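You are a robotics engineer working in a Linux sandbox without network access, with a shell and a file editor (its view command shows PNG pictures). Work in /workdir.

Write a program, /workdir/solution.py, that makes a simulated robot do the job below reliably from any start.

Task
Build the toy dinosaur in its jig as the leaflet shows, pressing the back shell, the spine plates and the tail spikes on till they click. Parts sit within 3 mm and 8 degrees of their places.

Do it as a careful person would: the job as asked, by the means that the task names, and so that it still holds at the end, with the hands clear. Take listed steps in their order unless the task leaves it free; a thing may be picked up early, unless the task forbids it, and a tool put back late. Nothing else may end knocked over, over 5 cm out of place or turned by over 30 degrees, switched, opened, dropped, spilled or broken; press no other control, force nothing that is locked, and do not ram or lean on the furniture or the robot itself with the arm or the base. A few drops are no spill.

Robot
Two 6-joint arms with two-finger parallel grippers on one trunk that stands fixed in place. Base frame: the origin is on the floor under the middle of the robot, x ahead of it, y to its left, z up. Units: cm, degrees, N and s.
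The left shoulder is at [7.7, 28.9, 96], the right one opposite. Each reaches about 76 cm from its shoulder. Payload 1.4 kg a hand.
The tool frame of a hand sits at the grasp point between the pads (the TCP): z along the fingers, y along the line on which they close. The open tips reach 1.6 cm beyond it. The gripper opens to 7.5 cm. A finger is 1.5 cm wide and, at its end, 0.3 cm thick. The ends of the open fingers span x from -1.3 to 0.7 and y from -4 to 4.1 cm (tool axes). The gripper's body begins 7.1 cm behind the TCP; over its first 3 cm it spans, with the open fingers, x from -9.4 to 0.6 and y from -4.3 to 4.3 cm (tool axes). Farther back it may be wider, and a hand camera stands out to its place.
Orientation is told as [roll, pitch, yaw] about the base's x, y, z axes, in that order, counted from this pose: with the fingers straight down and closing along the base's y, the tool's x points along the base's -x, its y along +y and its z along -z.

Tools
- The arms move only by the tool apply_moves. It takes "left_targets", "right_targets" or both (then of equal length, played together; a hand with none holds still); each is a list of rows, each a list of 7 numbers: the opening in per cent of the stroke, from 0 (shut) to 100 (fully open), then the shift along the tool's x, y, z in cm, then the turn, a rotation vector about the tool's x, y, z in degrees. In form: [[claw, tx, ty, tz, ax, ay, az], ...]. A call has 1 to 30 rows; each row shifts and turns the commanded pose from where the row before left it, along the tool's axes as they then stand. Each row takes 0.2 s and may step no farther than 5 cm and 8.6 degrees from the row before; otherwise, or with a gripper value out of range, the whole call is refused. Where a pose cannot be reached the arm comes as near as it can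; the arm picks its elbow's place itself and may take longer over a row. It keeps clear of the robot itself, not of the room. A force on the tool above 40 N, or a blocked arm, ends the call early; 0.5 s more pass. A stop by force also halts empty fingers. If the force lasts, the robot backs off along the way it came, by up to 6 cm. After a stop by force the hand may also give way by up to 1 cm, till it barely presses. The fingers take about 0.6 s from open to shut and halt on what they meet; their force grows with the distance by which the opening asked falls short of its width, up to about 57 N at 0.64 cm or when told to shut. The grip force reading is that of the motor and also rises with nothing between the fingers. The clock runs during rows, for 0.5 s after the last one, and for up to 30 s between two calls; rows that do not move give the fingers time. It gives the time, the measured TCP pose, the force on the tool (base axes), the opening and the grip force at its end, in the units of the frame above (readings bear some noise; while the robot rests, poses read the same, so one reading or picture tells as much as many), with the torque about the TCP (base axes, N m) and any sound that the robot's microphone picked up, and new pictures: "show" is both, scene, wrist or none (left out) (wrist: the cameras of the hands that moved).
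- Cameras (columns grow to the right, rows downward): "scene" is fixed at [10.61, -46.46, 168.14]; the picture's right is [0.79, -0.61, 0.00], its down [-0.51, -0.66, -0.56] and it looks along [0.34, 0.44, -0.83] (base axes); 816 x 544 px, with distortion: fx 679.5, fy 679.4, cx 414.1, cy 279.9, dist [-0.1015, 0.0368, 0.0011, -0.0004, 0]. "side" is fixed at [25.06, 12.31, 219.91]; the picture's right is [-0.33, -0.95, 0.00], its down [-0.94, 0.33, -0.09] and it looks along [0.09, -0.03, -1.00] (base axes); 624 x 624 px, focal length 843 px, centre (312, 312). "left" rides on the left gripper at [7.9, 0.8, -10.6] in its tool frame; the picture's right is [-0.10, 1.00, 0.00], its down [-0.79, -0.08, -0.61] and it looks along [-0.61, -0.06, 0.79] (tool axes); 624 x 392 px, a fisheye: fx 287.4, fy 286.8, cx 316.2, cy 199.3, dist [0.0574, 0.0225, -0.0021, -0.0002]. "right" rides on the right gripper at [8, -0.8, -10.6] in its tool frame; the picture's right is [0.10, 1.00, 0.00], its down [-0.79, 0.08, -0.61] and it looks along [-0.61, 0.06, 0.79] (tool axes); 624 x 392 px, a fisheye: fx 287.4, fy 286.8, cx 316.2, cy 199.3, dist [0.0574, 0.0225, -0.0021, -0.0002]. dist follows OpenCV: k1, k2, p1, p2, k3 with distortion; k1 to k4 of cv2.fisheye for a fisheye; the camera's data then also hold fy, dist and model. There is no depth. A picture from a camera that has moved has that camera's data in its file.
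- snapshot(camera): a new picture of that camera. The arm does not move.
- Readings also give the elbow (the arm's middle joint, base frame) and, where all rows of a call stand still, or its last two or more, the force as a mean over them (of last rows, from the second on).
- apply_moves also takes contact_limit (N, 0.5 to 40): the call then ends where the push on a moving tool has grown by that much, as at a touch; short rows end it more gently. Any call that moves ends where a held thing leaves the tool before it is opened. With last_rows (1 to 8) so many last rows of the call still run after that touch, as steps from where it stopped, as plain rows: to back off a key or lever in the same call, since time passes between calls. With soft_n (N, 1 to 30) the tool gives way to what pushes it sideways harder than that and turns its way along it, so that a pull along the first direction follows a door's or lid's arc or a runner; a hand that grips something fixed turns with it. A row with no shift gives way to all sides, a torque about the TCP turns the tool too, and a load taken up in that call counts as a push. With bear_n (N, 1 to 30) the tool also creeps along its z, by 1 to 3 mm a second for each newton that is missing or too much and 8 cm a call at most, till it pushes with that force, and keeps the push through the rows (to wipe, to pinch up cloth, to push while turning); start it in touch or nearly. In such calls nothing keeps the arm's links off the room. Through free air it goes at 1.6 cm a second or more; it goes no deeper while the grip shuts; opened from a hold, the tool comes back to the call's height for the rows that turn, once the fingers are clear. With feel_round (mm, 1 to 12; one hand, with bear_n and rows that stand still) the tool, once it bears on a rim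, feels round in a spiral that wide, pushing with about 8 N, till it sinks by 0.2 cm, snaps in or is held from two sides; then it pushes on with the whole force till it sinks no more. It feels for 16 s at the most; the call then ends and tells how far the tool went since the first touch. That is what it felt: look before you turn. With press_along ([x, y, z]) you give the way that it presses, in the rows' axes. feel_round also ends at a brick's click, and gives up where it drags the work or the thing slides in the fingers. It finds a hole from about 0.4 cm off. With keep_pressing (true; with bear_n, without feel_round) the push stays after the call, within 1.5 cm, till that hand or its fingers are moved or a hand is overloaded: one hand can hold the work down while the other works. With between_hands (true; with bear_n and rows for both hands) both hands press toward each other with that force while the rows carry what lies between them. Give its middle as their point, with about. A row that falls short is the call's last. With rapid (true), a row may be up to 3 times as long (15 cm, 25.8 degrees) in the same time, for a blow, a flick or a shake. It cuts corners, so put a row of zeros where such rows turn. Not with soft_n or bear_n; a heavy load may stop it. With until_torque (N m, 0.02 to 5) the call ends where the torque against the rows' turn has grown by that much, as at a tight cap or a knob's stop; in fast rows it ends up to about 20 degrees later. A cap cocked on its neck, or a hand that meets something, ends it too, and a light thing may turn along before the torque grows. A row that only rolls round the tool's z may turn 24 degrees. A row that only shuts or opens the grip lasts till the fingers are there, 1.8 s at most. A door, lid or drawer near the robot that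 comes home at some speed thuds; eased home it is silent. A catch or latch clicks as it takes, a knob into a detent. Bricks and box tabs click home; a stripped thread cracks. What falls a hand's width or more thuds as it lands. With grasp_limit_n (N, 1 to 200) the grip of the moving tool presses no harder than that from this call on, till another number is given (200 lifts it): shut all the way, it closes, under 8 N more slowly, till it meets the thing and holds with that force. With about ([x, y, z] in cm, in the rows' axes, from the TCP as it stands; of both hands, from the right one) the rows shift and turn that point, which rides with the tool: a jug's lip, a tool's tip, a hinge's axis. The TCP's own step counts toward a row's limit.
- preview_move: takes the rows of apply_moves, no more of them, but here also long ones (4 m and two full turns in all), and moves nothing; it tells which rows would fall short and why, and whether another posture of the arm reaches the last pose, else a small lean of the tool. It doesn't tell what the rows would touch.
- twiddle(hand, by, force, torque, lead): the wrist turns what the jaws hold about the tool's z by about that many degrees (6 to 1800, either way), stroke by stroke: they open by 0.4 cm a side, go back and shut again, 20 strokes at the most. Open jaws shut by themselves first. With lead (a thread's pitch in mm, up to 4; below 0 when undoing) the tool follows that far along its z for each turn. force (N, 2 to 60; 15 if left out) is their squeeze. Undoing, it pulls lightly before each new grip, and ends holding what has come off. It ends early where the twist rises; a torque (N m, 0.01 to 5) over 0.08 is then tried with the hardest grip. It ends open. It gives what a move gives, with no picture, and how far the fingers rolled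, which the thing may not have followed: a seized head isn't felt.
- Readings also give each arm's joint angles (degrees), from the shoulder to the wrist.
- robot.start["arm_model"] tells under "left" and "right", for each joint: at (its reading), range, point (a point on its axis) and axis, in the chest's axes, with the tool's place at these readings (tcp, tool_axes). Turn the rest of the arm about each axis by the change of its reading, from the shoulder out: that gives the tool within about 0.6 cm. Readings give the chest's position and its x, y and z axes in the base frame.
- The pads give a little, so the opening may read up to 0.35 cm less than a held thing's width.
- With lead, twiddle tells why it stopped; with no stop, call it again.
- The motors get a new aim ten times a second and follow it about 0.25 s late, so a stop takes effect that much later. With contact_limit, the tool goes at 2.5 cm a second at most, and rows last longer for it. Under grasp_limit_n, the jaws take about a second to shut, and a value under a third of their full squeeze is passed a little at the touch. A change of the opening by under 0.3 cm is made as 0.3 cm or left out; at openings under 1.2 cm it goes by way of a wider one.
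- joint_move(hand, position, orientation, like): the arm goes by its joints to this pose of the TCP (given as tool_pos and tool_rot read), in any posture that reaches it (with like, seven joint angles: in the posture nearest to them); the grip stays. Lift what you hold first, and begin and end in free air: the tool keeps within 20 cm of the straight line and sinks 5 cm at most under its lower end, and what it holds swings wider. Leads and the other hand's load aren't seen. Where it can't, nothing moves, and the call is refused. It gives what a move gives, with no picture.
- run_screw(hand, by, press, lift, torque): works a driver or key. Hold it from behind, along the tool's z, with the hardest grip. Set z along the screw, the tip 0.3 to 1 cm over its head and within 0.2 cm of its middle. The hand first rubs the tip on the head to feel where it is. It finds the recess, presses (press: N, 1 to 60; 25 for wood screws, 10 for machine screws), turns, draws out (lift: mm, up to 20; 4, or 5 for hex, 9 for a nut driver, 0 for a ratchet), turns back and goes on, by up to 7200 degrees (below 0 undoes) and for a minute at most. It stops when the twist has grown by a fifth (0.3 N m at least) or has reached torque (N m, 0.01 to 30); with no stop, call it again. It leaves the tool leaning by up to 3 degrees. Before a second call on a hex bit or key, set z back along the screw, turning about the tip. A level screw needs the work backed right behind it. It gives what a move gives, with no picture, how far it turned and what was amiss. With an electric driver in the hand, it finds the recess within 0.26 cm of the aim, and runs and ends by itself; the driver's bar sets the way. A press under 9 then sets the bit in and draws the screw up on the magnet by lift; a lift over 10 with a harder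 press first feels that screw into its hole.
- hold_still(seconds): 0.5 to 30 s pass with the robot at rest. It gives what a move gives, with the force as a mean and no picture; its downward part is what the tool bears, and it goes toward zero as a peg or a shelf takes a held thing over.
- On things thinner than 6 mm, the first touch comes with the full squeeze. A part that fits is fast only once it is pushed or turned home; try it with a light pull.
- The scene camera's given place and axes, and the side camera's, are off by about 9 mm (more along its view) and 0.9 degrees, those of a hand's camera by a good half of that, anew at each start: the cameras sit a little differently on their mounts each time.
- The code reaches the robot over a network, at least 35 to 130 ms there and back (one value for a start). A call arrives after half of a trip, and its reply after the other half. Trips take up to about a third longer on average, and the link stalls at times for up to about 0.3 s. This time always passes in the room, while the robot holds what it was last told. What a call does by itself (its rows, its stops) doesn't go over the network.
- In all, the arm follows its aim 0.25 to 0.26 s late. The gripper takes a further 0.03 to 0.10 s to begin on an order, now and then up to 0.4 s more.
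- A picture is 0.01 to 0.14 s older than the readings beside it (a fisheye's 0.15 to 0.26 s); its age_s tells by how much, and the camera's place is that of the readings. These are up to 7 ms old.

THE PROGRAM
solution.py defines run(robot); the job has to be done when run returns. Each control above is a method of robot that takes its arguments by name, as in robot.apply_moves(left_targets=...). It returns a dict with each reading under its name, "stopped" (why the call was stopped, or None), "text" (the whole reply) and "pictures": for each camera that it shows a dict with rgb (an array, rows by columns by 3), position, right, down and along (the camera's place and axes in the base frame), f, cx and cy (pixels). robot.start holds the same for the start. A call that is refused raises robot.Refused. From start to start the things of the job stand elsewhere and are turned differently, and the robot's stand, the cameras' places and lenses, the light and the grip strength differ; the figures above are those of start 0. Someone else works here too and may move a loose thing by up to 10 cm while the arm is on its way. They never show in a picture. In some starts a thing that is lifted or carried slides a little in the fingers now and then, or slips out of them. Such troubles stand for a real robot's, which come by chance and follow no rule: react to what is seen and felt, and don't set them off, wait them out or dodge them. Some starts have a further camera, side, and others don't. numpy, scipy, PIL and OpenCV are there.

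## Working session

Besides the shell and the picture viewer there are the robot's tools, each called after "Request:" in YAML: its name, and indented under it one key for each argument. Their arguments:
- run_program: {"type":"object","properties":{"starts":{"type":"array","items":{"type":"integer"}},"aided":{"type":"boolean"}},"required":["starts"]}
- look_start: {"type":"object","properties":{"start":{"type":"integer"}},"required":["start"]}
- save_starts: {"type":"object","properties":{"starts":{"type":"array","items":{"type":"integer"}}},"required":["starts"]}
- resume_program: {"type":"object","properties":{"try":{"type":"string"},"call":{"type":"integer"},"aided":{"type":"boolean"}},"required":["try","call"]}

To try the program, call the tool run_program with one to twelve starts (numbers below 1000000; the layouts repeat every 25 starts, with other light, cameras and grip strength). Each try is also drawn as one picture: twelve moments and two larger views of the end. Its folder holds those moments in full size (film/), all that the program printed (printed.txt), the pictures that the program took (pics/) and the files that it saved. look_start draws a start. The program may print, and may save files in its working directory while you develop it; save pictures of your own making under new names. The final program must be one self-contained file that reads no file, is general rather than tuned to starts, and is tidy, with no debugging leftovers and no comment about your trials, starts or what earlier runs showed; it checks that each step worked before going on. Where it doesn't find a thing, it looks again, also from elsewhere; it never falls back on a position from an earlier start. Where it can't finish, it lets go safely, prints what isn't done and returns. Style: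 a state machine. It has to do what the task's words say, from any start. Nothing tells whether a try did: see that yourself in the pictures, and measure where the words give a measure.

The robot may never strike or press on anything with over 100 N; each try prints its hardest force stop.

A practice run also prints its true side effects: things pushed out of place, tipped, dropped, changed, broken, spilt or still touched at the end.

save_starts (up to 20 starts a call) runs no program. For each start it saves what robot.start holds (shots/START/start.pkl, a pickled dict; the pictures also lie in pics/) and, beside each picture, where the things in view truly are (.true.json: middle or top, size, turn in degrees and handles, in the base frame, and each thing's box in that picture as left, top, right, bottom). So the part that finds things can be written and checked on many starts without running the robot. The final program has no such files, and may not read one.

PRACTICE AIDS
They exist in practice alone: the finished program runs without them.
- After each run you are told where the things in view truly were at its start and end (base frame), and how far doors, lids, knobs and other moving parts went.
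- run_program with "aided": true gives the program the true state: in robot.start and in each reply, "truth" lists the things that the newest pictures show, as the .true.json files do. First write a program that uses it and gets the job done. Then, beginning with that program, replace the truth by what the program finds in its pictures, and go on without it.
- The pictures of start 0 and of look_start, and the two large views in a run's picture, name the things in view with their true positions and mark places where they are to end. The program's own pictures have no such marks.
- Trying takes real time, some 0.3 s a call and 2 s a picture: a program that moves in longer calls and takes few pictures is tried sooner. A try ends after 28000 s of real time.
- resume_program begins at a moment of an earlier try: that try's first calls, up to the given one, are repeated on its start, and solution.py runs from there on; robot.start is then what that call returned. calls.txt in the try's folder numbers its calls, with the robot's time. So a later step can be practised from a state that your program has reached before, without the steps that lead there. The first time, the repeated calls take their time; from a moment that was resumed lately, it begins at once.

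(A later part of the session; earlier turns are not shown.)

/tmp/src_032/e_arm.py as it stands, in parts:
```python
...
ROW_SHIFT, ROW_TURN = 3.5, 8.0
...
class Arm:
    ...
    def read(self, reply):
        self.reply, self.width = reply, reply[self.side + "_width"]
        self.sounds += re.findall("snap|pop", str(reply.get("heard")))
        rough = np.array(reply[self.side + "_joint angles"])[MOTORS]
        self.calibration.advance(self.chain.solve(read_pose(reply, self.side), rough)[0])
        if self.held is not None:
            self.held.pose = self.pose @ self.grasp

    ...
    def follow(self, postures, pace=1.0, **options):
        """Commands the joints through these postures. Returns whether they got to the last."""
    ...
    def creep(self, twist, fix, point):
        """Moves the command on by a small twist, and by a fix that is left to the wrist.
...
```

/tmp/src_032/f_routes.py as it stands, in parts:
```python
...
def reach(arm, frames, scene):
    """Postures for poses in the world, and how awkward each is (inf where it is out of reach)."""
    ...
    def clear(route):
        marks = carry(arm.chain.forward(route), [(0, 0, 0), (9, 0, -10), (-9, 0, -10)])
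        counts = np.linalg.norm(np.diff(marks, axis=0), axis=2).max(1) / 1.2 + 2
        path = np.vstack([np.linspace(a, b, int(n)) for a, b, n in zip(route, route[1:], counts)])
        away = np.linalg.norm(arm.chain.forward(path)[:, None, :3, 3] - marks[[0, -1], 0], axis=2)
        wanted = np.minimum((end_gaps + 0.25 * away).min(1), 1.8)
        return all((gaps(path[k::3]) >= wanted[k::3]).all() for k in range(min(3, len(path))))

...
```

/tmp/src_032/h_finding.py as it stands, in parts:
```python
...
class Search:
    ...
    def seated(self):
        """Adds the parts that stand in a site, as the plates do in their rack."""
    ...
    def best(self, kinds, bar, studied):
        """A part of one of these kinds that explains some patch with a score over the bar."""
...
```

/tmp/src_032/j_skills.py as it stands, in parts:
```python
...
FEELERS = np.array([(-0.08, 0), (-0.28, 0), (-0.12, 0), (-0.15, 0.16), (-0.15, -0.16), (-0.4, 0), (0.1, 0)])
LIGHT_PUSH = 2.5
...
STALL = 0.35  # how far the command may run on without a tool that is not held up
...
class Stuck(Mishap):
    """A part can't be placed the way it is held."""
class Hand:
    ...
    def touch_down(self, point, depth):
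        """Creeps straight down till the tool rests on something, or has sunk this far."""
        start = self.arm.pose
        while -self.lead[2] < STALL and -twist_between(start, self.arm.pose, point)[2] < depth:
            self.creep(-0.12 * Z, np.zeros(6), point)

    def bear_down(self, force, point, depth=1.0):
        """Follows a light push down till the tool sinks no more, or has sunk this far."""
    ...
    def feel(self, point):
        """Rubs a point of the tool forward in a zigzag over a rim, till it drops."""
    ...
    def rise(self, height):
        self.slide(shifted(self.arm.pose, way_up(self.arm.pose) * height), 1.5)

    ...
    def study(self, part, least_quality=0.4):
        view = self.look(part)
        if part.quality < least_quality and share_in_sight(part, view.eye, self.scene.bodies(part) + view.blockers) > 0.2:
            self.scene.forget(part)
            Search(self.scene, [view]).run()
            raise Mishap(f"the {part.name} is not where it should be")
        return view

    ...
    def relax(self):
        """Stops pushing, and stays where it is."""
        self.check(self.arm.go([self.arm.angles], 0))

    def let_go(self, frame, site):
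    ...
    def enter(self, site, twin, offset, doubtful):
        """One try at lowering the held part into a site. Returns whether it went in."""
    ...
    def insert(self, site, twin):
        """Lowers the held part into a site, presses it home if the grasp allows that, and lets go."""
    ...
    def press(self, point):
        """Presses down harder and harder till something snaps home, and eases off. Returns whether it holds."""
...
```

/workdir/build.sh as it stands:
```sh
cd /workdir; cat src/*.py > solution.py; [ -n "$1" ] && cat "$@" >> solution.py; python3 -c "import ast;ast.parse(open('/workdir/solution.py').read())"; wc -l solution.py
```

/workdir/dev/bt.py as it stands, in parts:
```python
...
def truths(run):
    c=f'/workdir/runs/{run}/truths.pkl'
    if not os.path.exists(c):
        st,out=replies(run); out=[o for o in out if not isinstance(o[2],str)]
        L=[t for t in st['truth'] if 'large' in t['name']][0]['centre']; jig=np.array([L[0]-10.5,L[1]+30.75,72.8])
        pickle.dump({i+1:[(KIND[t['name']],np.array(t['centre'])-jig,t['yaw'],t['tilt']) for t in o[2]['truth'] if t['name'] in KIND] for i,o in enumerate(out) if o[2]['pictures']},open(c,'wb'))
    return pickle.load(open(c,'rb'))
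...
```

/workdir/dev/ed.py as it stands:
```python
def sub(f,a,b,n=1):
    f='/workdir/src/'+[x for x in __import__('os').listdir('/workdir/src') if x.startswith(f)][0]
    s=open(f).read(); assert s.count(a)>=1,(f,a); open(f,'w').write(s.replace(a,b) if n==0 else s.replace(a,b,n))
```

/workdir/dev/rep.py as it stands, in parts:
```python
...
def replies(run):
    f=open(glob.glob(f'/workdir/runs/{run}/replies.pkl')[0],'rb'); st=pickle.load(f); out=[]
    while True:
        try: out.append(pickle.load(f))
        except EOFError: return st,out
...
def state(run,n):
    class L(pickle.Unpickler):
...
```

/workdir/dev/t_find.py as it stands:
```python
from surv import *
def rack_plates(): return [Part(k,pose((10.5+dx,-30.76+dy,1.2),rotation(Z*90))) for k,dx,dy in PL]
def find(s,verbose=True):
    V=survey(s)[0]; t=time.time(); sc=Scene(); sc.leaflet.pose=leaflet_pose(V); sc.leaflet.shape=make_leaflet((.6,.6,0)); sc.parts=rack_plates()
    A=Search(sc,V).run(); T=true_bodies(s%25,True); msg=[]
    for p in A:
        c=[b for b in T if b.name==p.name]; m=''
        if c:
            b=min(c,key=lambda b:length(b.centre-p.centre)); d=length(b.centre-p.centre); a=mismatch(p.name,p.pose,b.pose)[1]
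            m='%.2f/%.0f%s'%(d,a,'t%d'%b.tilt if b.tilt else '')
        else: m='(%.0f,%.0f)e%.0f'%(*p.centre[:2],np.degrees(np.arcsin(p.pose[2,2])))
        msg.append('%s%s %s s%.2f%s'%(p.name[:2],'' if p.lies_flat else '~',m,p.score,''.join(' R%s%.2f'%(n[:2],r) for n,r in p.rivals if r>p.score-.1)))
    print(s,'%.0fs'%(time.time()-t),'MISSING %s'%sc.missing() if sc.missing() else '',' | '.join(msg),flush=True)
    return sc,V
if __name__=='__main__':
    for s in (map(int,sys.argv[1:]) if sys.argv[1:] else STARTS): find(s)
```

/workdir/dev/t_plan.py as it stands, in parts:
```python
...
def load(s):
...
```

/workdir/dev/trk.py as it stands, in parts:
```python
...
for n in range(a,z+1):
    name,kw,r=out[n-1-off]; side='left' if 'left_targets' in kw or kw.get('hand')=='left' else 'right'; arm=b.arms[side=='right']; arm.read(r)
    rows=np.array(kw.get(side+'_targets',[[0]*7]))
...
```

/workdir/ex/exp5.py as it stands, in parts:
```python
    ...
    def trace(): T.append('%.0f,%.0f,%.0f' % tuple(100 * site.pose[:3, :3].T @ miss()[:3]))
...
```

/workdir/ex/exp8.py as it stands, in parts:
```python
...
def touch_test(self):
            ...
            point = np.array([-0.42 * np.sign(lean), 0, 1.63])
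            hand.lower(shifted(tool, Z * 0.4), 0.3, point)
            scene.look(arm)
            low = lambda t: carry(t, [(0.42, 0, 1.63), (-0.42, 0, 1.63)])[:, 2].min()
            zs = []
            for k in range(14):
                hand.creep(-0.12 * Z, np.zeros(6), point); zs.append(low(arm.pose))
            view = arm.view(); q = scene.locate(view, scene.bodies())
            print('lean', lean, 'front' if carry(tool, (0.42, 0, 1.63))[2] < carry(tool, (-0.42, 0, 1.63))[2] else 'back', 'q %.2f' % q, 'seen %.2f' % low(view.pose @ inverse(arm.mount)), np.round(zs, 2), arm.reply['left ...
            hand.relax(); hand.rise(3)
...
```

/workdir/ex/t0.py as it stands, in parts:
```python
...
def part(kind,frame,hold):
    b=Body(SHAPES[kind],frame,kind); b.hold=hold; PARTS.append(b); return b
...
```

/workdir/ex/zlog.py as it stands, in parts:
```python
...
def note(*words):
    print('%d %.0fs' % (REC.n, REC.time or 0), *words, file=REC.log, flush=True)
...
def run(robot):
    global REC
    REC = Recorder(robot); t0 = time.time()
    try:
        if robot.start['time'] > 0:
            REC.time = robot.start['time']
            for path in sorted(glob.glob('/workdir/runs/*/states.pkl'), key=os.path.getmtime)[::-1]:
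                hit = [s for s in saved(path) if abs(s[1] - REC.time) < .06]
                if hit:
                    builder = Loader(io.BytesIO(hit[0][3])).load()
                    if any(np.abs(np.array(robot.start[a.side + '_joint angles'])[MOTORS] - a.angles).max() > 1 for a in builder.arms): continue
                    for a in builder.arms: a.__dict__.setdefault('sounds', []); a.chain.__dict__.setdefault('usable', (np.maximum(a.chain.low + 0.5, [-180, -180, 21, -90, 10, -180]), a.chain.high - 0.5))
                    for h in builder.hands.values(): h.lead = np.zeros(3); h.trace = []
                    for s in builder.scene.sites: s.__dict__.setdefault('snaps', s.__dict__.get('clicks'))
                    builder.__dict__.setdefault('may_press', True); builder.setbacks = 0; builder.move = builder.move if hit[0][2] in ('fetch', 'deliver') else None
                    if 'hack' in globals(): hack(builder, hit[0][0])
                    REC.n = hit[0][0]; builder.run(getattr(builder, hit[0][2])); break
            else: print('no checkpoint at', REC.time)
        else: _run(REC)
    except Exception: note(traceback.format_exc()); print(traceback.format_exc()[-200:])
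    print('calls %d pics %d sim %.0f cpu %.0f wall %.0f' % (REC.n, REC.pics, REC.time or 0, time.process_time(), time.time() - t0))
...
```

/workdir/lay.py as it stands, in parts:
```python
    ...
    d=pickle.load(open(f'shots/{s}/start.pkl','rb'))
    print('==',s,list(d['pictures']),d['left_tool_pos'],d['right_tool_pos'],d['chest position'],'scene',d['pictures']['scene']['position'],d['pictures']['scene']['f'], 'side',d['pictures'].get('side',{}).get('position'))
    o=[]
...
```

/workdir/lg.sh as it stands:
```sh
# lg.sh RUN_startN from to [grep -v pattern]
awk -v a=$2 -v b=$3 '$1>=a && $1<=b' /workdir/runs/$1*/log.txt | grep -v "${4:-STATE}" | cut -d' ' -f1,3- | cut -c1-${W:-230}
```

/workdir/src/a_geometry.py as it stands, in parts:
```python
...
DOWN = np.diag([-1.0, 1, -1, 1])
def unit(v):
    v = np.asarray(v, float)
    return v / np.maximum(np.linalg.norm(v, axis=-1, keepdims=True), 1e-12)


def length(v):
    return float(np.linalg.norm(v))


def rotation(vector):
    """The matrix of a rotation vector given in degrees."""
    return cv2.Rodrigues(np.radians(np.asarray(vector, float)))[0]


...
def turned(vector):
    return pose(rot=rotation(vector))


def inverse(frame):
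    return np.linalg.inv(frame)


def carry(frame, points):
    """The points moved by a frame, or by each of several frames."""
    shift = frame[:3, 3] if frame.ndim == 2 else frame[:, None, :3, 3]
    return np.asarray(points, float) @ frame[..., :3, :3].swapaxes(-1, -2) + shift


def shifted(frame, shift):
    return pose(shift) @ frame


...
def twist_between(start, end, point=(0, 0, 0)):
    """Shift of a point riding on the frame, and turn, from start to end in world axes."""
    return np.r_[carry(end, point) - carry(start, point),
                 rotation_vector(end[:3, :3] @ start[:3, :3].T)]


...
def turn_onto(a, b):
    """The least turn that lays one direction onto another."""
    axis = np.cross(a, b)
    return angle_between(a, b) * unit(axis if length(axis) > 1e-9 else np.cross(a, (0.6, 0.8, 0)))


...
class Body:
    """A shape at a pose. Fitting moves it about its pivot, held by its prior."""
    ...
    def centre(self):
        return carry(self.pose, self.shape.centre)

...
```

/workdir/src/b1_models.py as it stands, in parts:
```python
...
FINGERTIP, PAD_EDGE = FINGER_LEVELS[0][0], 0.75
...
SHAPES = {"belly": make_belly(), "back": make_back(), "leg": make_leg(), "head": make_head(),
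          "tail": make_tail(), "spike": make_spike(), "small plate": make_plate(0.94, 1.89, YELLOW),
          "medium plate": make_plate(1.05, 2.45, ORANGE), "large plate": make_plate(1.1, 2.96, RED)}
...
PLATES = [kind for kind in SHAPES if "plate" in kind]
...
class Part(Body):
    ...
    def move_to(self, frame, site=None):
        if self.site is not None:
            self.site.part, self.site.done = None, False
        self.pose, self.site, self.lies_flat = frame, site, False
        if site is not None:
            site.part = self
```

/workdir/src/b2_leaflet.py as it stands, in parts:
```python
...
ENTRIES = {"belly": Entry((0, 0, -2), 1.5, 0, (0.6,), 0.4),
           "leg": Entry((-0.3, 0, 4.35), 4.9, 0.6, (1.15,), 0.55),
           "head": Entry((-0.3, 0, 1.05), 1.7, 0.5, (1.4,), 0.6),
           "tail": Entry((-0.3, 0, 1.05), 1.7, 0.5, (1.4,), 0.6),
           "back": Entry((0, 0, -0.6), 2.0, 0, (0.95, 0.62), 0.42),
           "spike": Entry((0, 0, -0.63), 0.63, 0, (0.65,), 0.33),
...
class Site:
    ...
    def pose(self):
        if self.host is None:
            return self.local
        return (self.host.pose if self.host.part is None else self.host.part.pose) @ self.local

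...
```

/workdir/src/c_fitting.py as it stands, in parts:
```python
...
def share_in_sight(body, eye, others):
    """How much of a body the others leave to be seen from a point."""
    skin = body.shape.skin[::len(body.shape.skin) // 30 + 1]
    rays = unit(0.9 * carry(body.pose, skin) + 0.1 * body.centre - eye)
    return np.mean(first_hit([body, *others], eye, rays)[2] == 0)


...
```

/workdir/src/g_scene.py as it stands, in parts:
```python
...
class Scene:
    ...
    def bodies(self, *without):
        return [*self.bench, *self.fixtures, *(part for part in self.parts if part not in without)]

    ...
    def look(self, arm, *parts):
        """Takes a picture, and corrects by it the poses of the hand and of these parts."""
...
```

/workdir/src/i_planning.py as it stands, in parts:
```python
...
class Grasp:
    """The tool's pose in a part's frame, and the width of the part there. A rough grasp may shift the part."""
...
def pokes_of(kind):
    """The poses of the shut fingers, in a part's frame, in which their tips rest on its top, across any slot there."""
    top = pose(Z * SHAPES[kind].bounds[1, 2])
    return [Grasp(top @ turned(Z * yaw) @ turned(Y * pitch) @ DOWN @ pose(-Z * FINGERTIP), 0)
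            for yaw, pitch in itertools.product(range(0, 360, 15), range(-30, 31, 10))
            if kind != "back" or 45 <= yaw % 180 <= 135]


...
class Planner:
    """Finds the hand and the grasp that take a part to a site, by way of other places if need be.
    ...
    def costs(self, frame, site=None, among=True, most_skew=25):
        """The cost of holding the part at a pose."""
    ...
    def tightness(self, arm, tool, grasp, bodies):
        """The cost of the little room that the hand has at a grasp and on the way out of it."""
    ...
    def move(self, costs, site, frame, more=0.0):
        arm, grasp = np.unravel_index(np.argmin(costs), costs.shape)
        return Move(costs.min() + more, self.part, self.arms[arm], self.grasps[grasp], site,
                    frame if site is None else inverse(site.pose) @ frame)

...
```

```bash
cd /workdir && cat src/f_routes.py | sed -n 1,149p; cd dev; python3 - <<'E'
from bt import *
T=truths('032_start27'); last=None
for n in sorted(T):
    if 80<n<430:
        b=[t for t in T[n] if t[0]=='belly']
        if b and (last is None or length(b[0][1]-last)>.15): last=b[0][1]; print(n,b[0][1].round(2),b[0][2:],[ (t[1].round(1).tolist(),t[3]) for t in T[n] if t[0]=='leg' and abs(t[1][1])<6])
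st,out=replies('032_start27'); out=[o for o in out if not isinstance(o[2],str)]
for i in (297,795): print(out[i][1]['left_targets'][:9], len(out[i][1]['left_targets']),out[i-1][2]['left_joint angles'], out[i][2]['left_joint angles'],out[i][2]['left_tool_pos'],out[i][2]['left_wrist_force'])
E
```

```text
# ---------------------------------------------------------------- room and routes

def make_finger_points():
    """Points on the finger at +y and on its pad, close together near the tip."""
    levels, points, z = np.array(FINGER_LEVELS)[::-1].T, [], FINGERTIP
    while z > levels[0, 0]:
        spacing = 0.3 + 0.13 * (FINGERTIP - z)
        back, inner, outer = (np.interp(z, levels[0], column) for column in levels[1:])
        back, front = min(back, -PAD_EDGE), PAD_EDGE if z > -2 else 0.45
        points += [(x, y, z) for x in np.linspace(back, front, int((front - back) / spacing) + 2) for y in (inner, outer)]
        z -= spacing
    return np.array(points)


FINGER_POINTS = make_finger_points()
PALM_POINTS = np.array([(x, y, z) for x in np.linspace(-9.4, 0.7, 7) for y in np.linspace(-4.4, 4.4, 6)
                        for z in (-6.9, -11) if z > -7 or abs(y) > 4 or x < -9])
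WRIST_POINTS = np.vstack([level(z, 3.2, 3.2, 2, 8, -4.4) for z in (-13, -16, -20)])


def hand_points(arm, opening, load=None):
    """Points on the hand, its camera and its load (tool frame), and the room that each needs."""
    finger = FINGER_POINTS + Y * opening / 2
    points = np.vstack([finger, finger * [1, -1, 1], PALM_POINTS, WRIST_POINTS])
    needs = 0.07 * np.maximum(-points[:, 2], 0)
    rod = np.linspace(carry(arm.mount, -Z), (0, 0, -14), 5)
    carried = np.zeros((0, 3)) if load is None else load
    return np.vstack([points, rod, carried]), np.r_[needs, 2.0, np.full(4, 1.4), np.zeros(len(carried))]


def room(points, needs, bodies, limit=1.0, floor=TABLE_Z):
    """For each set of points, the least gap between them and the floor or the bodies, up to a limit."""
    gaps, reach = points[..., 2] - floor, limit + needs.max()
    corners = box(*np.c_[points.min((0, 1)), points.max((0, 1))].ravel())
    for body in bodies:
        to_body, (low, high) = inverse(body.pose), body.shape.bounds + [[-reach], [reach]]
        span = carry(to_body, corners)
        if (span.max(0) > low).all() and (span.min(0) < high).all():
            local = carry(to_body, points)
            near = ((local > low) & (local < high)).all(-1)
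            gaps[near] = np.minimum(gaps[near], body.shape.clearance(local[near], reach))
    return np.minimum((gaps - needs).min(1), limit)


def room_from_robot(arm, angles):
    """For each posture, the gap between the hand and the robot's beam, shoulder and upper arm."""
    tools, joints, _ = arm.chain.joints(angles)
    hull = np.vstack([box(-0.4, 0.4, -4.1, 4.1, 1.6, 1.6)[::2], PALM.corners, WRIST_POINTS, arm.mount[:3, 3]])
    points = carry(tools, hull)
    beyond = np.abs(points - [0, 0, 81.2]) - [16.3, 44, 4.4]
    gaps = np.linalg.norm(np.maximum(beyond, 0), axis=-1) + np.minimum(beyond.max(-1), 0)
    for start, end, radius in ((joints[:, 0] - 4 * Z, joints[:, 0] + 4 * Z, 7.3), (joints[:, 1], joints[:, 2], 4.4)):
        offset, along = points - start[:, None], (end - start)[:, None]
        share = np.clip((offset * along).sum(-1) / (along * along).sum(-1), 0, 1)
        gaps = np.minimum(gaps, np.linalg.norm(offset - share[..., None] * along, axis=-1) - radius)
    gaps[:, -1] -= 1.6
    return gaps.min(1) - 0.6


def room_for_arm(arm, angles, scene):
    """For each posture, the least gap of the links to the fixtures and of the hand to the robot."""
    links = arm.calibration.balls(angles)[:, LINK_BALLS]
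    return np.minimum(room(links, BALL_RADII[LINK_BALLS], scene.fixtures, 5.0), room_from_robot(arm, angles))


def room_from_partner(arm, angles):
    own, other = arm.calibration.balls(angles), arm.partner.calibration.balls(arm.partner.angles)
    return (np.linalg.norm(own[:, :, None] - other, axis=-1) - BALL_RADII - BALL_RADII[:, None]).min((1, 2))


def reach(arm, frames, scene):
    """Postures for poses in the world, and how awkward each is (inf where it is out of reach)."""
    angles, miss = arm.calibration.solve(frames)
    low, high = arm.chain.safe
    spare, gap = np.minimum(angles - low, high - angles), room_for_arm(arm, angles, scene)
    cost = (np.maximum(1 - spare / [10, 10, 25, 10, 20, 8], 0) ** 2).sum(1) + np.maximum(1 - gap / 3, 0) ** 2
    return angles, np.where((miss < 0.02) & (spare.min(1) > 0) & (gap > 0.6), cost, np.inf)


def find_route(arm, goal, scene):
    """Postures that lead to the goal through free air, as low as is safe; or None."""
    load = None if arm.held is None else carry(arm.grasp, arm.held.shape.skin)
    points, needs = hand_points(arm, max(arm.opening, arm.width), load)
    ends, bodies = np.array([arm.angles, goal]), scene.bodies(arm.held)

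    def gaps(postures):
        return np.min([room(carry(arm.calibration.tool(postures), points), needs, bodies, 2.0),
                       room_for_arm(arm, postures, scene) + 0.8, room_from_partner(arm, postures)], axis=0)

    def clear(route):
        marks = carry(arm.chain.forward(route), [(0, 0, 0), (9, 0, -10), (-9, 0, -10)])
        counts = np.linalg.norm(np.diff(marks, axis=0), axis=2).max(1) / 1.2 + 2
        path = np.vstack([np.linspace(a, b, int(n)) for a, b, n in zip(route, route[1:], counts)])
        away = np.linalg.norm(arm.chain.forward(path)[:, None, :3, 3] - marks[[0, -1], 0], axis=2)
        wanted = np.minimum((end_gaps + 0.25 * away).min(1), 1.8)
        return all((gaps(path[k::3]) >= wanted[k::3]).all() for k in range(min(3, len(path))))

    end_gaps = np.minimum(gaps(ends), 1.4) - 0.3
    chance = np.random.default_rng(0)
    for attempt in range(80):
        lift = min(2.5 * attempt, 12.5) + chance.uniform(-12, 8) * (attempt > 5)
        shifts = Z * lift + chance.normal(0, 0.2 * attempt, (2, 3)) * [1, 1, 0.2] * (attempt > 5)
        frames = np.array([shifted(f, s) for f, s in zip(arm.chain.forward(ends), shifts)])
        route = np.vstack([ends[:1], arm.chain.solve(frames, ends, arm.chain.safe, 0.05)[0], ends[1:]])
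        if clear(route):
            return route[1:]
    return None


def travel(arm, goal, scene):
    """Takes the arm to a posture by a free route. Returns whether it got there."""
    route = find_route(arm, goal, scene)
    return route is not None and arm.go(np.repeat(route, [2, 2, 1], axis=0))


def parking(arm, scene):
    """A folded posture, swung as far outward as the room allows."""
    postures = np.array([[swing, -12, 108, 62, 90, 0] for swing in range(-30, 31, 10)], float)
    return postures[np.argmax(np.minimum(room_for_arm(arm, postures, scene), 4.0))]


def viewpoints(arm, target, distance, scene, aside=0.0):
    """Free postures from which the camera sees a point ahead or aside, the steep and easy ones first."""
    outward = heading(target - carry(arm.calibration.base, arm.chain.points[0]))
    sight = carry(arm.mount, distance * unit([aside, -0.15, 1]))
    yaws, pitches = np.array(list(itertools.product(range(-90, 91, 30), range(30, -41, -10)))).T
    frames = np.array([pose(target) @ turned(Z * (outward + yaw)) @ turned(Y * pitch) @ DOWN @ pose(-sight)
                       for yaw, pitch in zip(yaws, pitches)])
    angles, cost = reach(arm, frames, scene)
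    points, needs = hand_points(arm, STROKE)
    free = np.minimum(room(carry(frames, points), needs, scene.bodies(), 2.5), room_for_arm(arm, angles, scene))
    cost += np.where(free < 2.5, np.inf, ((pitches - 30) / 25) ** 2 + (yaws / 70) ** 2)
    return [(cost[k], angles[k]) for k in np.argsort(cost) if np.isfinite(cost[k])]


def side_viewpoints(arm, scene):
    """Postures from which the camera sees the part in the other hand from the side, the best first."""
    holder, load, found = arm.partner, arm.partner.held, []
    bodies = gripper(holder.pose, holder.width) + scene.bodies(load)
    for distance, aside in itertools.product((18, 21, 25, 30, 36), (-1, 0, 1)):
        for _, angles in viewpoints(arm, load.centre, distance, scene, aside):
            eye = carry(arm.calibration.tool(angles), arm.mount[:3, 3])
            squareness = abs(unit(eye - load.centre) @ holder.pose[:3, 1])
            if squareness > 0.5 and room_from_partner(arm, angles[None])[0] > 1:
                seen = share_in_sight(load, eye, bodies)
                found += [(squareness * np.sqrt(seen) / distance, angles)] * int(seen > 0.15)
    return [angles for _, angles in sorted(found, key=lambda pair: -pair[0])]
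83 [0.   0.05 5.6 ] (-90.0, 0) [([11.0, 3.4, 2.8], 0)]
91 [-0.1   0.15  4.5 ] (-90.0, 0) [([11.0, 3.4, 2.8], 0)]
198 [-1.1  -0.15  4.8 ] (-91.0, 12) [([3.2, 3.6, 4.8], 1), ([11.0, 3.4, 2.8], 0), ([-4.3, 3.2, 4.7], 4)]
286 [-0.5  -0.05  4.8 ] (-82.0, 4) [([3.2, 3.6, 3.9], 0), ([-5.5, -2.2, 5.8], 13), ([11.0, 3.4, 2.8], 0), ([-4.1, 2.8, 4.4], 7)]
411 [-0.6  -0.15  5.  ] (-83.0, 8) [([3.2, 3.6, 3.8], 0), ([-3.7, -3.8, 3.9], 5), ([11.0, 3.4, 2.8], 0), ([-4.0, 2.8, 4.1], 15)]
420 [ 0.1  -0.05  4.5 ] (-89.0, 0) [([7.1, 3.4, 1.6], 106), ([-3.3, -3.4, 3.9], 2), ([15.0, 3.8, 0.6], 90), ([-3.3, 3.0, 3.9], 0)]
[[0.0, 0.51038, 0.17359, 0.72643, -0.84421, 1.46749, 0.24028], [0.0, 0.0, 0.0, 0.0, -0.0, -0.0, 0.0], [0.0, 0.2503, -1.35324, 0.66801, 2.14799, -3.30501, 6.91372], [0.0, 1.07798, -0.9039, 0.76951, 1.91192, -3.45436, 6.90786], [0.0, 1.93861, -0.60024, 0.69305, 1.66485, -3.58947, 6.89476], [0.0, 2.77398, -0.4535, 0.44786, 1.40686, -3.70955, 6.87452], [0.0, 0.0, 0.0, 0.0, 0.0, -0.0, 0.0], [0.0, 0.0, 0.0, 0.0, 0.0, -0.0, 0.0]] 8 [34.0, 67.2, 0.0, 22.3, 85.2, 98.0, 30.6] [40.7, 33.5, 0.0, 91.9, 31.5, 97.5, 8.1] [41.46, 1.59, 84.92] [-5.6, 6.2, -0.5]
[[100.0, 0.85807, 0.16057, 0.26019, -0.8943, 1.38014, 1.47226], [100.0, 0.0, 0.0, 0.0, 0.0, -0.0, -0.0], [100.0, 0.67068, 0.43518, 1.48639, 5.19043, 3.81791, 2.8448], [100.0, 0.80322, 0.63331, 1.30484, 5.59412, 3.03429, 2.71569], [100.0, 0.98257, 0.76877, 1.09068, 5.90078, 2.19891, 2.62484], [100.0, 1.19483, 0.82764, 0.85037, 6.1026, 1.32762, 2.57345], [100.0, 1.42255, 0.79982, 0.59184, 6.19474, 0.43752, 2.56212], [100.0, 1.64574, 0.68004, 0.3242, 6.1755, -0.45366, 2.59083], [100.0, -0.0, 0.0, 0.0, 0.0, -0.0, 0.0]] 10 [9.5, 73.1, 0.0, 19.2, 72.5, 133.6, 27.4] [-6.1, 44.8, 0.0, 76.0, 38.7, 93.0, -3.4] [54.63, 36.29, 83.3] [-9.4, 0.1, 0.6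]
```

```bash
cd /workdir && cat dev/rep.py | head -40; cat dev/t_plan.py; grep -n "safe\|usable" src/d_kinematics.py; W=170 bash lg.sh 032_start27 905 920 | cut -c1-150
```

```text
from lib import *
def replies(run):
    f=open(glob.glob(f'/workdir/runs/{run}/replies.pkl')[0],'rb'); st=pickle.load(f); out=[]
    while True:
        try: out.append(pickle.load(f))
        except EOFError: return st,out
def picture(out,n):
    p=dict(list(out[n-1][2]['pictures'].values())[0]); p['rgb']=cv2.imdecode(p['rgb'],1); return p
def joint_history(run,side):
    st,out=replies(run); ch=Chain(st,side); cmd=None; H=[]
    for i,(name,kw,r) in enumerate(out):
        if isinstance(r,str): continue
        q=ch.solve(read_pose(r,side),np.array(r[side+'_joint angles'])[MOTORS])[0]
        if name=='joint_move' and kw['hand']==side:
            ro,pi,ya=kw['orientation']; cmd=pose(kw['position'],rotation(Z*ya)@rotation(Y*pi)@rotation(X*ro))@DOWN; n=1
        elif side+'_targets' in kw and cmd is not None:
            n=0
            for row in kw[side+'_targets']: cmd=cmd@pose(row[1:4],rotation(row[4:])); n+=any(abs(v)>0 for v in row[1:])
        else: continue
        H.append((i+1,n,ch.solve(cmd,q)[0],q,r))
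    return ch,H
import io
def state(run,n):
    class L(pickle.Unpickler):
        def persistent_load(s,p): return None if p[0]=='robot' else globals()[p[1]] if p[0]=='class' else SHAPES[p[1]] if p[0]=='shape' else p[1]
    f=open(f'/workdir/runs/{run}/states.pkl','rb'); best=None
    while True:
        try: s=pickle.load(f)
        except EOFError: break
        if s[0]<=n: best=s
    return L(io.BytesIO(best[3])).load()
def view_at(b,out,n):
    r=out[n-1][2]; side=list(r['pictures'])[0]; arm=[a for a in b.arms if a.side==side][0]; arm.read(r)
    v=View(picture(out,n),arm.pose@arm.mount,arm.balance); v.pivot=inverse(arm.mount)[:3,3]; v.riders=gripper(inverse(arm.mount),arm.width); v.prior=(v.pose,np.linalg.inv(arm.calibration.doubt()))
    return arm,v
if __name__=='__main__':
    from plot import grid
    st,out=replies(sys.argv[1]); ims=[picture(out,int(n))['rgb'][:,:,::-1] for n in sys.argv[2:]]
    cv2.imwrite('/workdir/v/a.png',grid(ims,min(len(ims),2 if len(ims)<5 else 3)))
from t_find import *
def load(s):
    lp,parts=pickle.load(open(f'scene{s}.pkl','rb')); sc=Scene(); sc.leaflet.pose=lp; sc.leaflet.shape=make_leaflet((.6,.6,0))
    sc.parts=rack_plates()
    for p in sc.parts:
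        site=min((x for x in sc.sites if x.name=='rack'),key=lambda x:length(x.pose[:3,3]-p.pose[:3,3])); p.site=site; site.part=p
    sc.parts+=[Part(k,f) for k,f in parts]
    for p in sc.parts:
        if p.name=='spike':
            z=p.pose[:3,2]; x=unit(-Z+z[2]*z); p.pose=pose(p.pose[:3,3],np.c_[x,np.cross(z,x),z])
    arms=fake_arms(s)[0]; arms[0].partner,arms[1].partner=arms[1],arms[0]
    for a in arms: a.calibration.angles=parking(a,sc); a.calibration.flaws[1]*=0
    return sc,arms
def sim(s,only=None):
    sc,arms=load(s); out=[]; T=time.process_time(); moves=0
    for step in sc.steps:
        for site in step:
            t=time.process_time(); msg=site.kind[:2]+':'; SITE=site; last=None
            for hop in range(5):
                loose=[p for p in sc.parts if p.name==site.kind and not p.fixed]
                if not loose: msg+='NONE'; break
                if only and site.kind not in only: loose[0].move_to(site.pose,site); site.done=True; msg=''; break
                w=next_move(sc,arms,loose,site)
                if not np.isfinite(w.cost): p=w.part; msg+='FAIL%s'%(p.centre.round()[:2]); p.move_to(site.pose,site); site.done=True; break
                msg+='%s%s%.0f'%('~' if w.grasp.rough else '',w.arm.side[0],w.cost); moves+=1; p=last=w.part
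                p.move_to(w.pose if w.site is None else w.site.pose,w.site)
                if w.site is None: p.pose=sc.resting(p)[0]
                if w.site is site: site.done=True; break
                msg+='>'
            if not site.done: msg+=site.name+str(site.local[:3,3])
            if len(msg)>5 or msg[-1:]>'3': out.append(msg+('[%.0fs]'%(time.process_time()-t) if time.process_time()-t>8 else ''))
    print(s,'moves',moves,'%.0fs'%(time.process_time()-T),' '.join(out),flush=True)
if __name__=='__main__':
    for s in (map(int,sys.argv[1:]) if sys.argv[1:] else STARTS): sim(s)
21:        self.usable = (np.maximum(self.low + 0.5, [-180, -180, 21, -90, 10, -180]), self.high - 0.5)
22:        self.safe = (np.maximum(self.low + 5, [-180, -60, 30, -90, 25, -180]),
905   enter -3,1,9 -6,-2,-14 > [-0.2 -1.5 2.0|-0.3 0.1 -0.0] -36 b20 b20 [-1.0 -1.9 1.4|-0.5 0.2 -0.1] 7.9
907  look#907 0.86 [1.2 0.9 -0.1|-0.1 -0.1 0.1]
907   seat [0.6 -1.7 1.9|-0.8 0.1 -0.0] axes [ 0. -1. -0.]
915  look#915 0.72 [0.3 0.9 -1.6|0.1 0.0 -0.0] | back 0.64 [0.7 -0.5 0.8|-0.1 0.3 0.2]
915 MISHAP the back does not snap
```

```bash
cd /workdir && python3 - <<'E'
import re
p='dev/rep.py'; s=open(p).read()
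s=s.replace("    return L(io.BytesIO(best[3])).load()","    b=L(io.BytesIO(best[3])).load()\n    for p in b.scene.parts+[x for x in [b.move and b.move.part] if x]:\n        if 'pose' in p.__dict__: p.own_pose=p.__dict__.pop('pose')\n    return b")
open(p,'w').write(s)
p='ex/zlog.py'; s=open(p).read()
s=s.replace("                    for h in builder.hands.values()","                    for p in builder.scene.parts:\n                        if 'pose' in p.__dict__: p.own_pose = p.__dict__.pop('pose')\n                    for h in builder.hands.values()")
open(p,'w').write(s)
E
cd dev; python3 - <<'E'
from rep import *
b=state('032_start27',915); sc=b.scene; part=b.target.part
print(part.name,part.pose[:3,3],[(p.name,p.centre.round(1)) for p in sc.parts if p.site and p.site.name!='rack'])
pl=Planner(sc,b.arms,part,pokes_of('back')); c=pl.costs(part.pose); print(np.isfinite(c).sum(1),c.min(1))
tools=part.pose@np.array([g.frame for g in pl.grasps])
for a in b.arms:
    q,cost=reach(a,tools,sc); print(np.isfinite(cost).sum(),cost.min(), a.calibration.base[:3,3])
    k=np.argsort(cost)[:3]; print([pl.tightness(a,tools[i],pl.grasps[i],sc.bodies(part)+[Body(part.shape,part.pose)]) for i in k])
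E
```

```text
back [ 0.039 -0.112  5.948] [('tail', array([ -0.2, -12.7,   5.5])), ('leg', array([-3.3, -3.5,  3.9])), ('leg', array([3.3, 3.6, 3.8])), ('leg', array([-3.5,  3.5,  3.8])), ('head', array([ 0.1, 10.6,  5.4])), ('belly', array([-0. , -0.1,  4.6])), ('leg', array([ 3.3, -3.4,  3.8])), ('back', array([ 0. , -0.1,  7.5]))]
[0 0] [inf inf]
13 0.0 [-51.668  -3.668 -72.679]
[inf, inf, inf]
6 0.0 [-50.244  -4.48  -73.239]
[inf, inf, inf]
```

```bash
cd /workdir && cat > /tmp/e2.py <<'E'
import sys; sys.path.insert(0,'/workdir/dev')
from ed import sub
sub('b0','[(0.35, -0.02), (1.15, -0.04), (1.15, -0.16)]','[(0.35, -0.03), (0.42, -0.12), (0.85, -0.26), (1.15, -0.26), (1.15, -0.05)]')
sub('e','ROW_SHIFT, ROW_TURN = 3.5, 8.0','ROW_SHIFT, ROW_TURN, ROW_SWING = 3.5, 8.0, 9.0')
sub('e','''[ROW_SHIFT, ROW_TURN]).max() / pace
''','''[ROW_SHIFT, ROW_TURN]).max()
                excess = max(excess, np.abs(posture - start).max() / count / ROW_SWING)
''')
sub('e','def follow(self, postures, pace=1.0, **options)','def follow(self, postures, **options)')
sub('f','''    cost = (np.maximum(1 - spare / [10, 10, 25, 10, 20, 8], 0) ** 2).sum(1) + np.maximum(1 - gap / 3, 0) ** 2
''','''    cost = np.maximum(1 - spare / [10, 10, 25, 10, 20, 8], 0) ** 2 @ [1, 1, 3, 1, 1, 1] + np.maximum(1 - gap / 3, 0) ** 2
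''')
sub('i','''    """The poses of the shut fingers, in a part's frame, in which their tips rest on its top, across any slot there."""
    top = pose(Z * SHAPES[kind].bounds[1, 2])
    return [Grasp(top @ turned(Z * yaw) @ turned(Y * pitch) @ DOWN @ pose(-Z * FINGERTIP), 0)
            for yaw, pitch in itertools.product(range(0, 360, 15), range(-30, 31, 10))
            if kind != "back" or 45 <= yaw % 180 <= 135]
''','''    """The poses of the shut fingers, in a part's frame, in which their tips rest on its top.

    On the back shell they lie across the middle slot; where they lean, their lower corner rests in it.
    """
    top, pokes = pose(Z * SHAPES[kind].bounds[1, 2]), []
    for yaw, pitch in itertools.product(range(0, 360, 15), (0, -10, 10, -20, 20, -30, 30, -40, 40)):
        if 45 <= yaw % 180 <= 135 if kind == "back" else abs(pitch) <= 20:
            tool = turned(Z * yaw) @ turned(Y * pitch) @ DOWN
            tip = Z * FINGERTIP - X * PAD_EDGE * np.sign(tool[2, 0]) * (kind == "back" and pitch != 0)
            pokes.append(Grasp(top @ tool @ pose(-tip), 0))
    return pokes
''')
sub('i','''        costs = np.where(allowed, (lean / 45) ** 2 + (2 * skew / most_skew) ** 2, np.inf)
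''','''        costs = np.where(allowed, (lean / 45) ** 2 + (2 * skew / most_skew) ** 2, np.inf)
        if site is not None and site.rolls:
            costs += [10 * (grasp.width > 1) if site.kind == self.part.name else 1 for grasp in self.grasps]
''')
sub('a','''def blend(''','''def levelled(frame):
    """The pose tilted back so that its z points straight up."""
    return pose(frame[:3, 3], rotation(turn_onto(frame[:3, 2], Z)) @ frame[:3, :3])


def blend(''')
sub('j','''FEELERS = np.array([(-0.08, 0), (-0.28, 0), (-0.12, 0), (-0.15, 0.16), (-0.15, -0.16), (-0.4, 0), (0.1, 0)])''',
'''FEELERS = np.array([(-0.04, 0), (-0.15, 0), (-0.06, 0), (-0.1, 0.12), (-0.1, -0.12), (-0.3, 0), (0.1, 0),
                    (-0.1, 0.22), (-0.1, -0.22)])''')
sub('j','''        while -self.lead[2] < STALL and -twist_between(start, self.arm.pose, point)[2] < depth:
            self.creep(-0.12 * Z, np.zeros(6), point)
''','''        while -self.lead[2] < STALL and (sunk := -twist_between(start, self.arm.pose, point)[2]) < depth:
            self.creep(-Z * (0.12 if sunk < 0.3 else 0.2), np.zeros(6), point)
''')
sub('j','''    def feel(self, point):
        """Rubs a point of the tool forward in a zigzag over a rim, till it drops."""''','''    def feel(self, point, sway):
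        """Rubs a point of the tool forward over a rim, swaying from side to side, till it drops."""''')
sub('j','''        for k in range(1, 9):
            goal = np.array([0.055 * k, 0.11 * (-1) ** k]) @ axes''','''        for k in range(1, 9 if sway else 5):
            goal = np.array([(0.055 if sway else 0.08) * k, sway * (-1) ** k]) @ axes''')
sub('j','''        view = self.look(part)
        if part.quality < least_quality and share_in_sight(part, view.eye, self.scene.bodies(part) + view.blockers) > 0.2:
''','''        """Looks at a part. What has snapped home is not doubted, nor is what sits in a site and is seen badly."""
        view = self.look(part)
        plain = share_in_sight(part, view.eye, self.scene.bodies(part) + view.blockers) > 0.2
        plain &= part.site is None or unit(view.eye - part.centre)[2] > 0.25
        if part.root is part and part.quality < least_quality and plain:
''')
sub('j','''            return shifted(site.pose @ pose((aside, 0, height)), shift) @ twin @ inverse(arm.grasp)

        def off_seat():
            return twist_between(site.pose @ twin, arm.pose @ arm.grasp, entry.key)
''','''            return shifted(seat() @ pose((aside, 0, height)), shift) @ twin @ inverse(arm.grasp)

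        def seat():
            return levelled(site.pose) if site.snaps and site.kind != "back" else site.pose

        def off_seat():
            return twist_between(seat() @ twin, arm.pose @ arm.grasp, entry.key)
''')
sub('j','''            self.touch_down(key, 0.35)
        self.trace = self.trace[-2:]''','''            self.touch_down(key, entry.gates[-1])
        self.trace = self.trace[-2:]''')
sub('j','''        self.bear_down(LIGHT_PUSH, key, off_seat()[2] + 0.35)
        self.trace.append('b%.0f' % (100 * off_seat()[2]))  # dev
        for _ in entry.gates:
            if off_seat()[2] > entry.inside - 0.05:
                self.feel(key)
''','''        if off_seat()[2] > 0.2:
            self.bear_down(LIGHT_PUSH, key, off_seat()[2] + 0.35)
        self.trace.append('b%.0f' % (100 * off_seat()[2]))  # dev
        for _ in entry.gates:
            if off_seat()[2] > entry.inside - 0.05:
                self.feel(key, 0 if site.rolls else 0.11)
''')
sub('j','''        if 0.15 < off_seat()[2] < entry.gates[-1] - 0.1:''','''        if 0.2 < off_seat()[2] < entry.gates[-1] - 0.1:''')
sub('j','''        self.relax()
        self.look()
        note('  seat',''','''        self.relax()
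        self.look(*hosts)
        note('  seat',''')
sub('j','length(off_seat()[:2]) < 0.55','length(off_seat()[:2]) < entry.leeway')
sub('b2','''# it meets a rim, and the height under which it has surely gone in.
Entry = collections.namedtuple("Entry", "key clear aside gates inside")''','''# it meets a rim, and the height and the sideways miss under which it has surely gone in.
Entry = collections.namedtuple("Entry", "key clear aside gates inside leeway", defaults=[0.45])''')
sub('b2','(0.65,), 0.33)','(0.65,), 0.33, 0.35)')
sub('b2','(0.72,), 0.36)','(0.72,), 0.36, 0.35)')
sub('j','''        arm.sounds.clear()
        for count, offset in enumerate(FEELERS if part.name in ("spike", *PLATES) else (FEELERS - FEELERS[0]) * 0.7):
            if self.enter(site, twin, offset, count % 3 == (0 if part.name == "spike" else 2)):
                break
            self.relax()
            self.rise(1.5)
        else:
            raise Stuck(f"the {part.name} does not go in")
        home = site.kind == part.name
        if home and site.snaps:
            home = self.grip_width < 1.5 and self.press(carry(arm.grasp, ENTRIES[part.name].key))
        self.let_go(site.pose @ twin, site)
        site.done = home
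        self.study(part)
''','''        arm.sounds.clear()
        presses = 2 * (site.kind == part.name and site.snaps and self.grip_width < 1.5)
        for count, offset in enumerate(FEELERS if part.name in ("spike", *PLATES) else (FEELERS - FEELERS[0]) * 0.7):
            inside = self.enter(site, twin, offset, count % 3 == (0 if part.name == "spike" else 2))
            if arm.snapped or inside and (not presses or self.press(carry(arm.grasp, ENTRIES[part.name].key))):
                break
            presses -= inside
            self.relax()
            self.rise(1.5)
        else:
            raise Stuck(f"the {part.name} does not go in")
        self.let_go(site.pose @ twin, site, site.kind == part.name and (arm.snapped or not site.snaps))
        self.study(part)
''')
sub('j','''    def let_go(self, frame, site):''','''    def let_go(self, frame, site=None, home=False):''')
sub('j','''        part.move_to(frame if site is None else site.pose, site)
        arm.grip''','''        part.move_to(frame if site is None else site.pose, site, home)
        arm.grip''')
sub('j','self.let_go(frame, None)','self.let_go(frame)')
sub('b1','def move_to(self, frame, site=None):','def move_to(self, frame, site=None, home=False):')
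sub('b1','            site.part = self','            site.part, site.done = self, home')
sub('j','arm.sounds[-1:] == ["snap"]','arm.snapped',0)
sub('e','''    def read(self, reply):''','''    @property
    def snapped(self):
        return self.sounds[-1:] == ["snap"]

    def read(self, reply):''')
sub('k','''        if seated is not None and seated.name == self.target.kind and self.may_press:
''','''        if seated is not None and seated.name == self.target.kind and self.may_press and (
                self.setbacks > 3 or not self.target.rolls):
''')
E
python3 /tmp/e2.py; grep -n "pace" src/*.py | head -3; cd dev; python3 - <<'E'
from rep import *
b=state('032_start27',915); sc=b.scene; part=b.target.part
pl=Planner(sc,b.arms,part,pokes_of('back')); c=pl.costs(part.pose); print(np.isfinite(c).sum(1),c.min(1)); m=pl.move(c,None,part.pose); print(m.grasp.frame.round(2))
E
(python3 t_plan.py 25 26 27 28 29 30 31 & python3 t_plan.py 32 33 34 37 38 45 46 47; wait) 2>&1 | cut -c1-260
```

```text
src/a_geometry.py:158:        points = np.vstack([np.linspace(a, b, int(length(b - a) / 0.4) + 2)
src/b1_models.py:15:    angle = -np.linspace(0, 2 * np.pi, corners + 1)
src/b1_models.py:40:    angle = np.linspace(0, 2 * np.pi, corners, endpoint=False)
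[17 10] [1.533 1.525]
[[-0.61  0.71  0.35 -0.12]
 [ 0.61  0.71 -0.35  0.12]
 [-0.5   0.   -0.87  5.41]
 [ 0.    0.    0.    1.  ]]
Still running in the background as job /tmp/bash_jobs.1000/6f4ab4ef4a91 (pid 9232).
```

```bash
cd /workdir && cat /tmp/bash_jobs.1000/6f4ab4ef4a91/stdout | tail -n +6; grep -m1 -B2 "PLAN tail spike" runs/032_start29/log.txt | cut -c1-150; grep -m1 "PLAN tail spike" runs/032_start31/log.txt | cut -c1-100; sed -i 's/^LIMIT.*/LIMIT = 3200/' ex/exp7.py; bash build.sh ex/zlog.py ex/exp7.py; head -c 300 runs/032_start29/calls.txt
```

```text
 [ 0.61  0.71 -0.35  0.12]
 [-0.5   0.   -0.87  5.41]
 [ 0.    0.    0.    1.  ]]
1602 1805s  look#1602 0.78 [0.3 -0.9 -0.8|-0.1 0.1 -0.0] | small plate 0.88 [0.7 1.7 0.1|0.1 -0.2 0.0]
1602 1805s STATE choose cpu 84
1602 1805s PLAN tail spike right cost 10.1 from [-12.3 -36.    0.6] to None [-11.  -19.2   0.6]  [[0.0, 1.0, 0.0], [1.0, 0.0, 0.0], [-1.28, 0.0, 0.82]
1416 1415s PLAN tail spike left cost 6.7 from [-13.8 -27.7   0.6] to tail spike [-0. -0.  0.]  [[0.0
2565 solution.py
1 0.9 s joint_move
2 2.0 s apply_moves
3 2.8 s apply_moves
4 4.1 s apply_moves
5 5.0 s apply_moves
6 6.3 s apply_moves
7 7.2 s apply_moves
8 8.5 s apply_moves
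9 9.4 s apply_moves
10 10.9 s apply_moves
11 11.8 s apply_moves
12 12.9 s apply_moves
13 13.8 s joint_move
14 14.9 s apply_moves
15 15.7 s ap
```

Request:
resume_program:
  try: "032_start31"
  call: 1416
  aided: true

```text
start 31: the program ran to its end; ended at 2534 s after 728 calls; force stops 0; side effects: none; picture: runs/033_start31/film.png
truly, at the start (base frame, cm): belly shell middle [34.7, 12.3, 74.1], turned 92.0 degrees; dinosaur leg middle [29.0, 36.1, 75.6], turned 131.0 degrees; dinosaur leg middle [33.0, 22.7, 75.6], turned -58.0 degrees; dinosaur leg middle [41.7, 44.6, 74.8], turned 44.0 degrees; dinosaur leg middle [43.0, 24.3, 75.6], turned -103.0 degrees; dinosaur head middle [54.3, -45.6, 73.7], turned 99.0 degrees; dinosaur tail middle [36.0, -9.8, 74.1], turned -102.0 degrees; back shell middle [60.4, 37.7, 74.9], turned 113.0 degrees; small spine plate middle [51.0, -26.0, 74.6], turned -90.0 degrees; medium spine plate middle [51.0, -36.0, 74.9], turned -90.0 degrees; large spine plate middle [56.5, -26.0, 75.2], turned -90.0 degrees; medium spine plate middle [51.0, -21.0, 74.9], turned -90.0 degrees; small spine plate middle [56.5, -21.0, 74.6], turned -90.0 degrees; medium spine plate middle [56.5, -31.0, 74.9], turned -90.0 degrees; small spine plate middle [51.0, -31.0, 74.6], turned -90.0 degrees; small spine plate middle [56.5, -36.0, 74.6], turned -90.0 degrees
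truly, at the end (base frame, cm): belly shell middle [25.3, 13.7, 73.4], turned 159.0 degrees; dinosaur leg middle [28.2, 8.9, 74.3], turned 91.0 degrees; dinosaur leg middle [30.4, 15.3, 74.6], turned -5.0 degrees; dinosaur leg middle [22.3, 11.2, 73.1], turned 70.0 degrees; dinosaur leg middle [24.6, 17.5, 73.5], turned 16.0 degrees; dinosaur head middle [15.6, 17.0, 71.4], turned -22.0 degrees; dinosaur tail middle [36.7, 9.4, 76.1], turned -21.0 degrees; back shell middle [24.6, 13.7, 76.3], turned -21.0 degrees; small spine plate middle [19.7, 15.4, 77.4], turned 158.0 degrees; medium spine plate middle [21.8, 14.5, 78.6], turned 158.0 degrees; large spine plate middle [23.9, 13.7, 79.5], turned -23.0 degrees; medium spine plate middle [26.1, 12.8, 79.6], turned -22.0 degrees; small spine plate middle [17.0, 14.8, 70.8], turned -20.0 degrees; medium spine plate middle [33.7, 12.9, 75.4], turned 159.0 degrees; small spine plate middle [28.5, 12.0, 79.4], turned -20.0 degrees; small spine plate middle [35.9, 11.3, 75.7], turned -21.0 degrees
Not done: tail spike
calls 2144 pics 99 sim 2534 cpu 380 wall 1440
```

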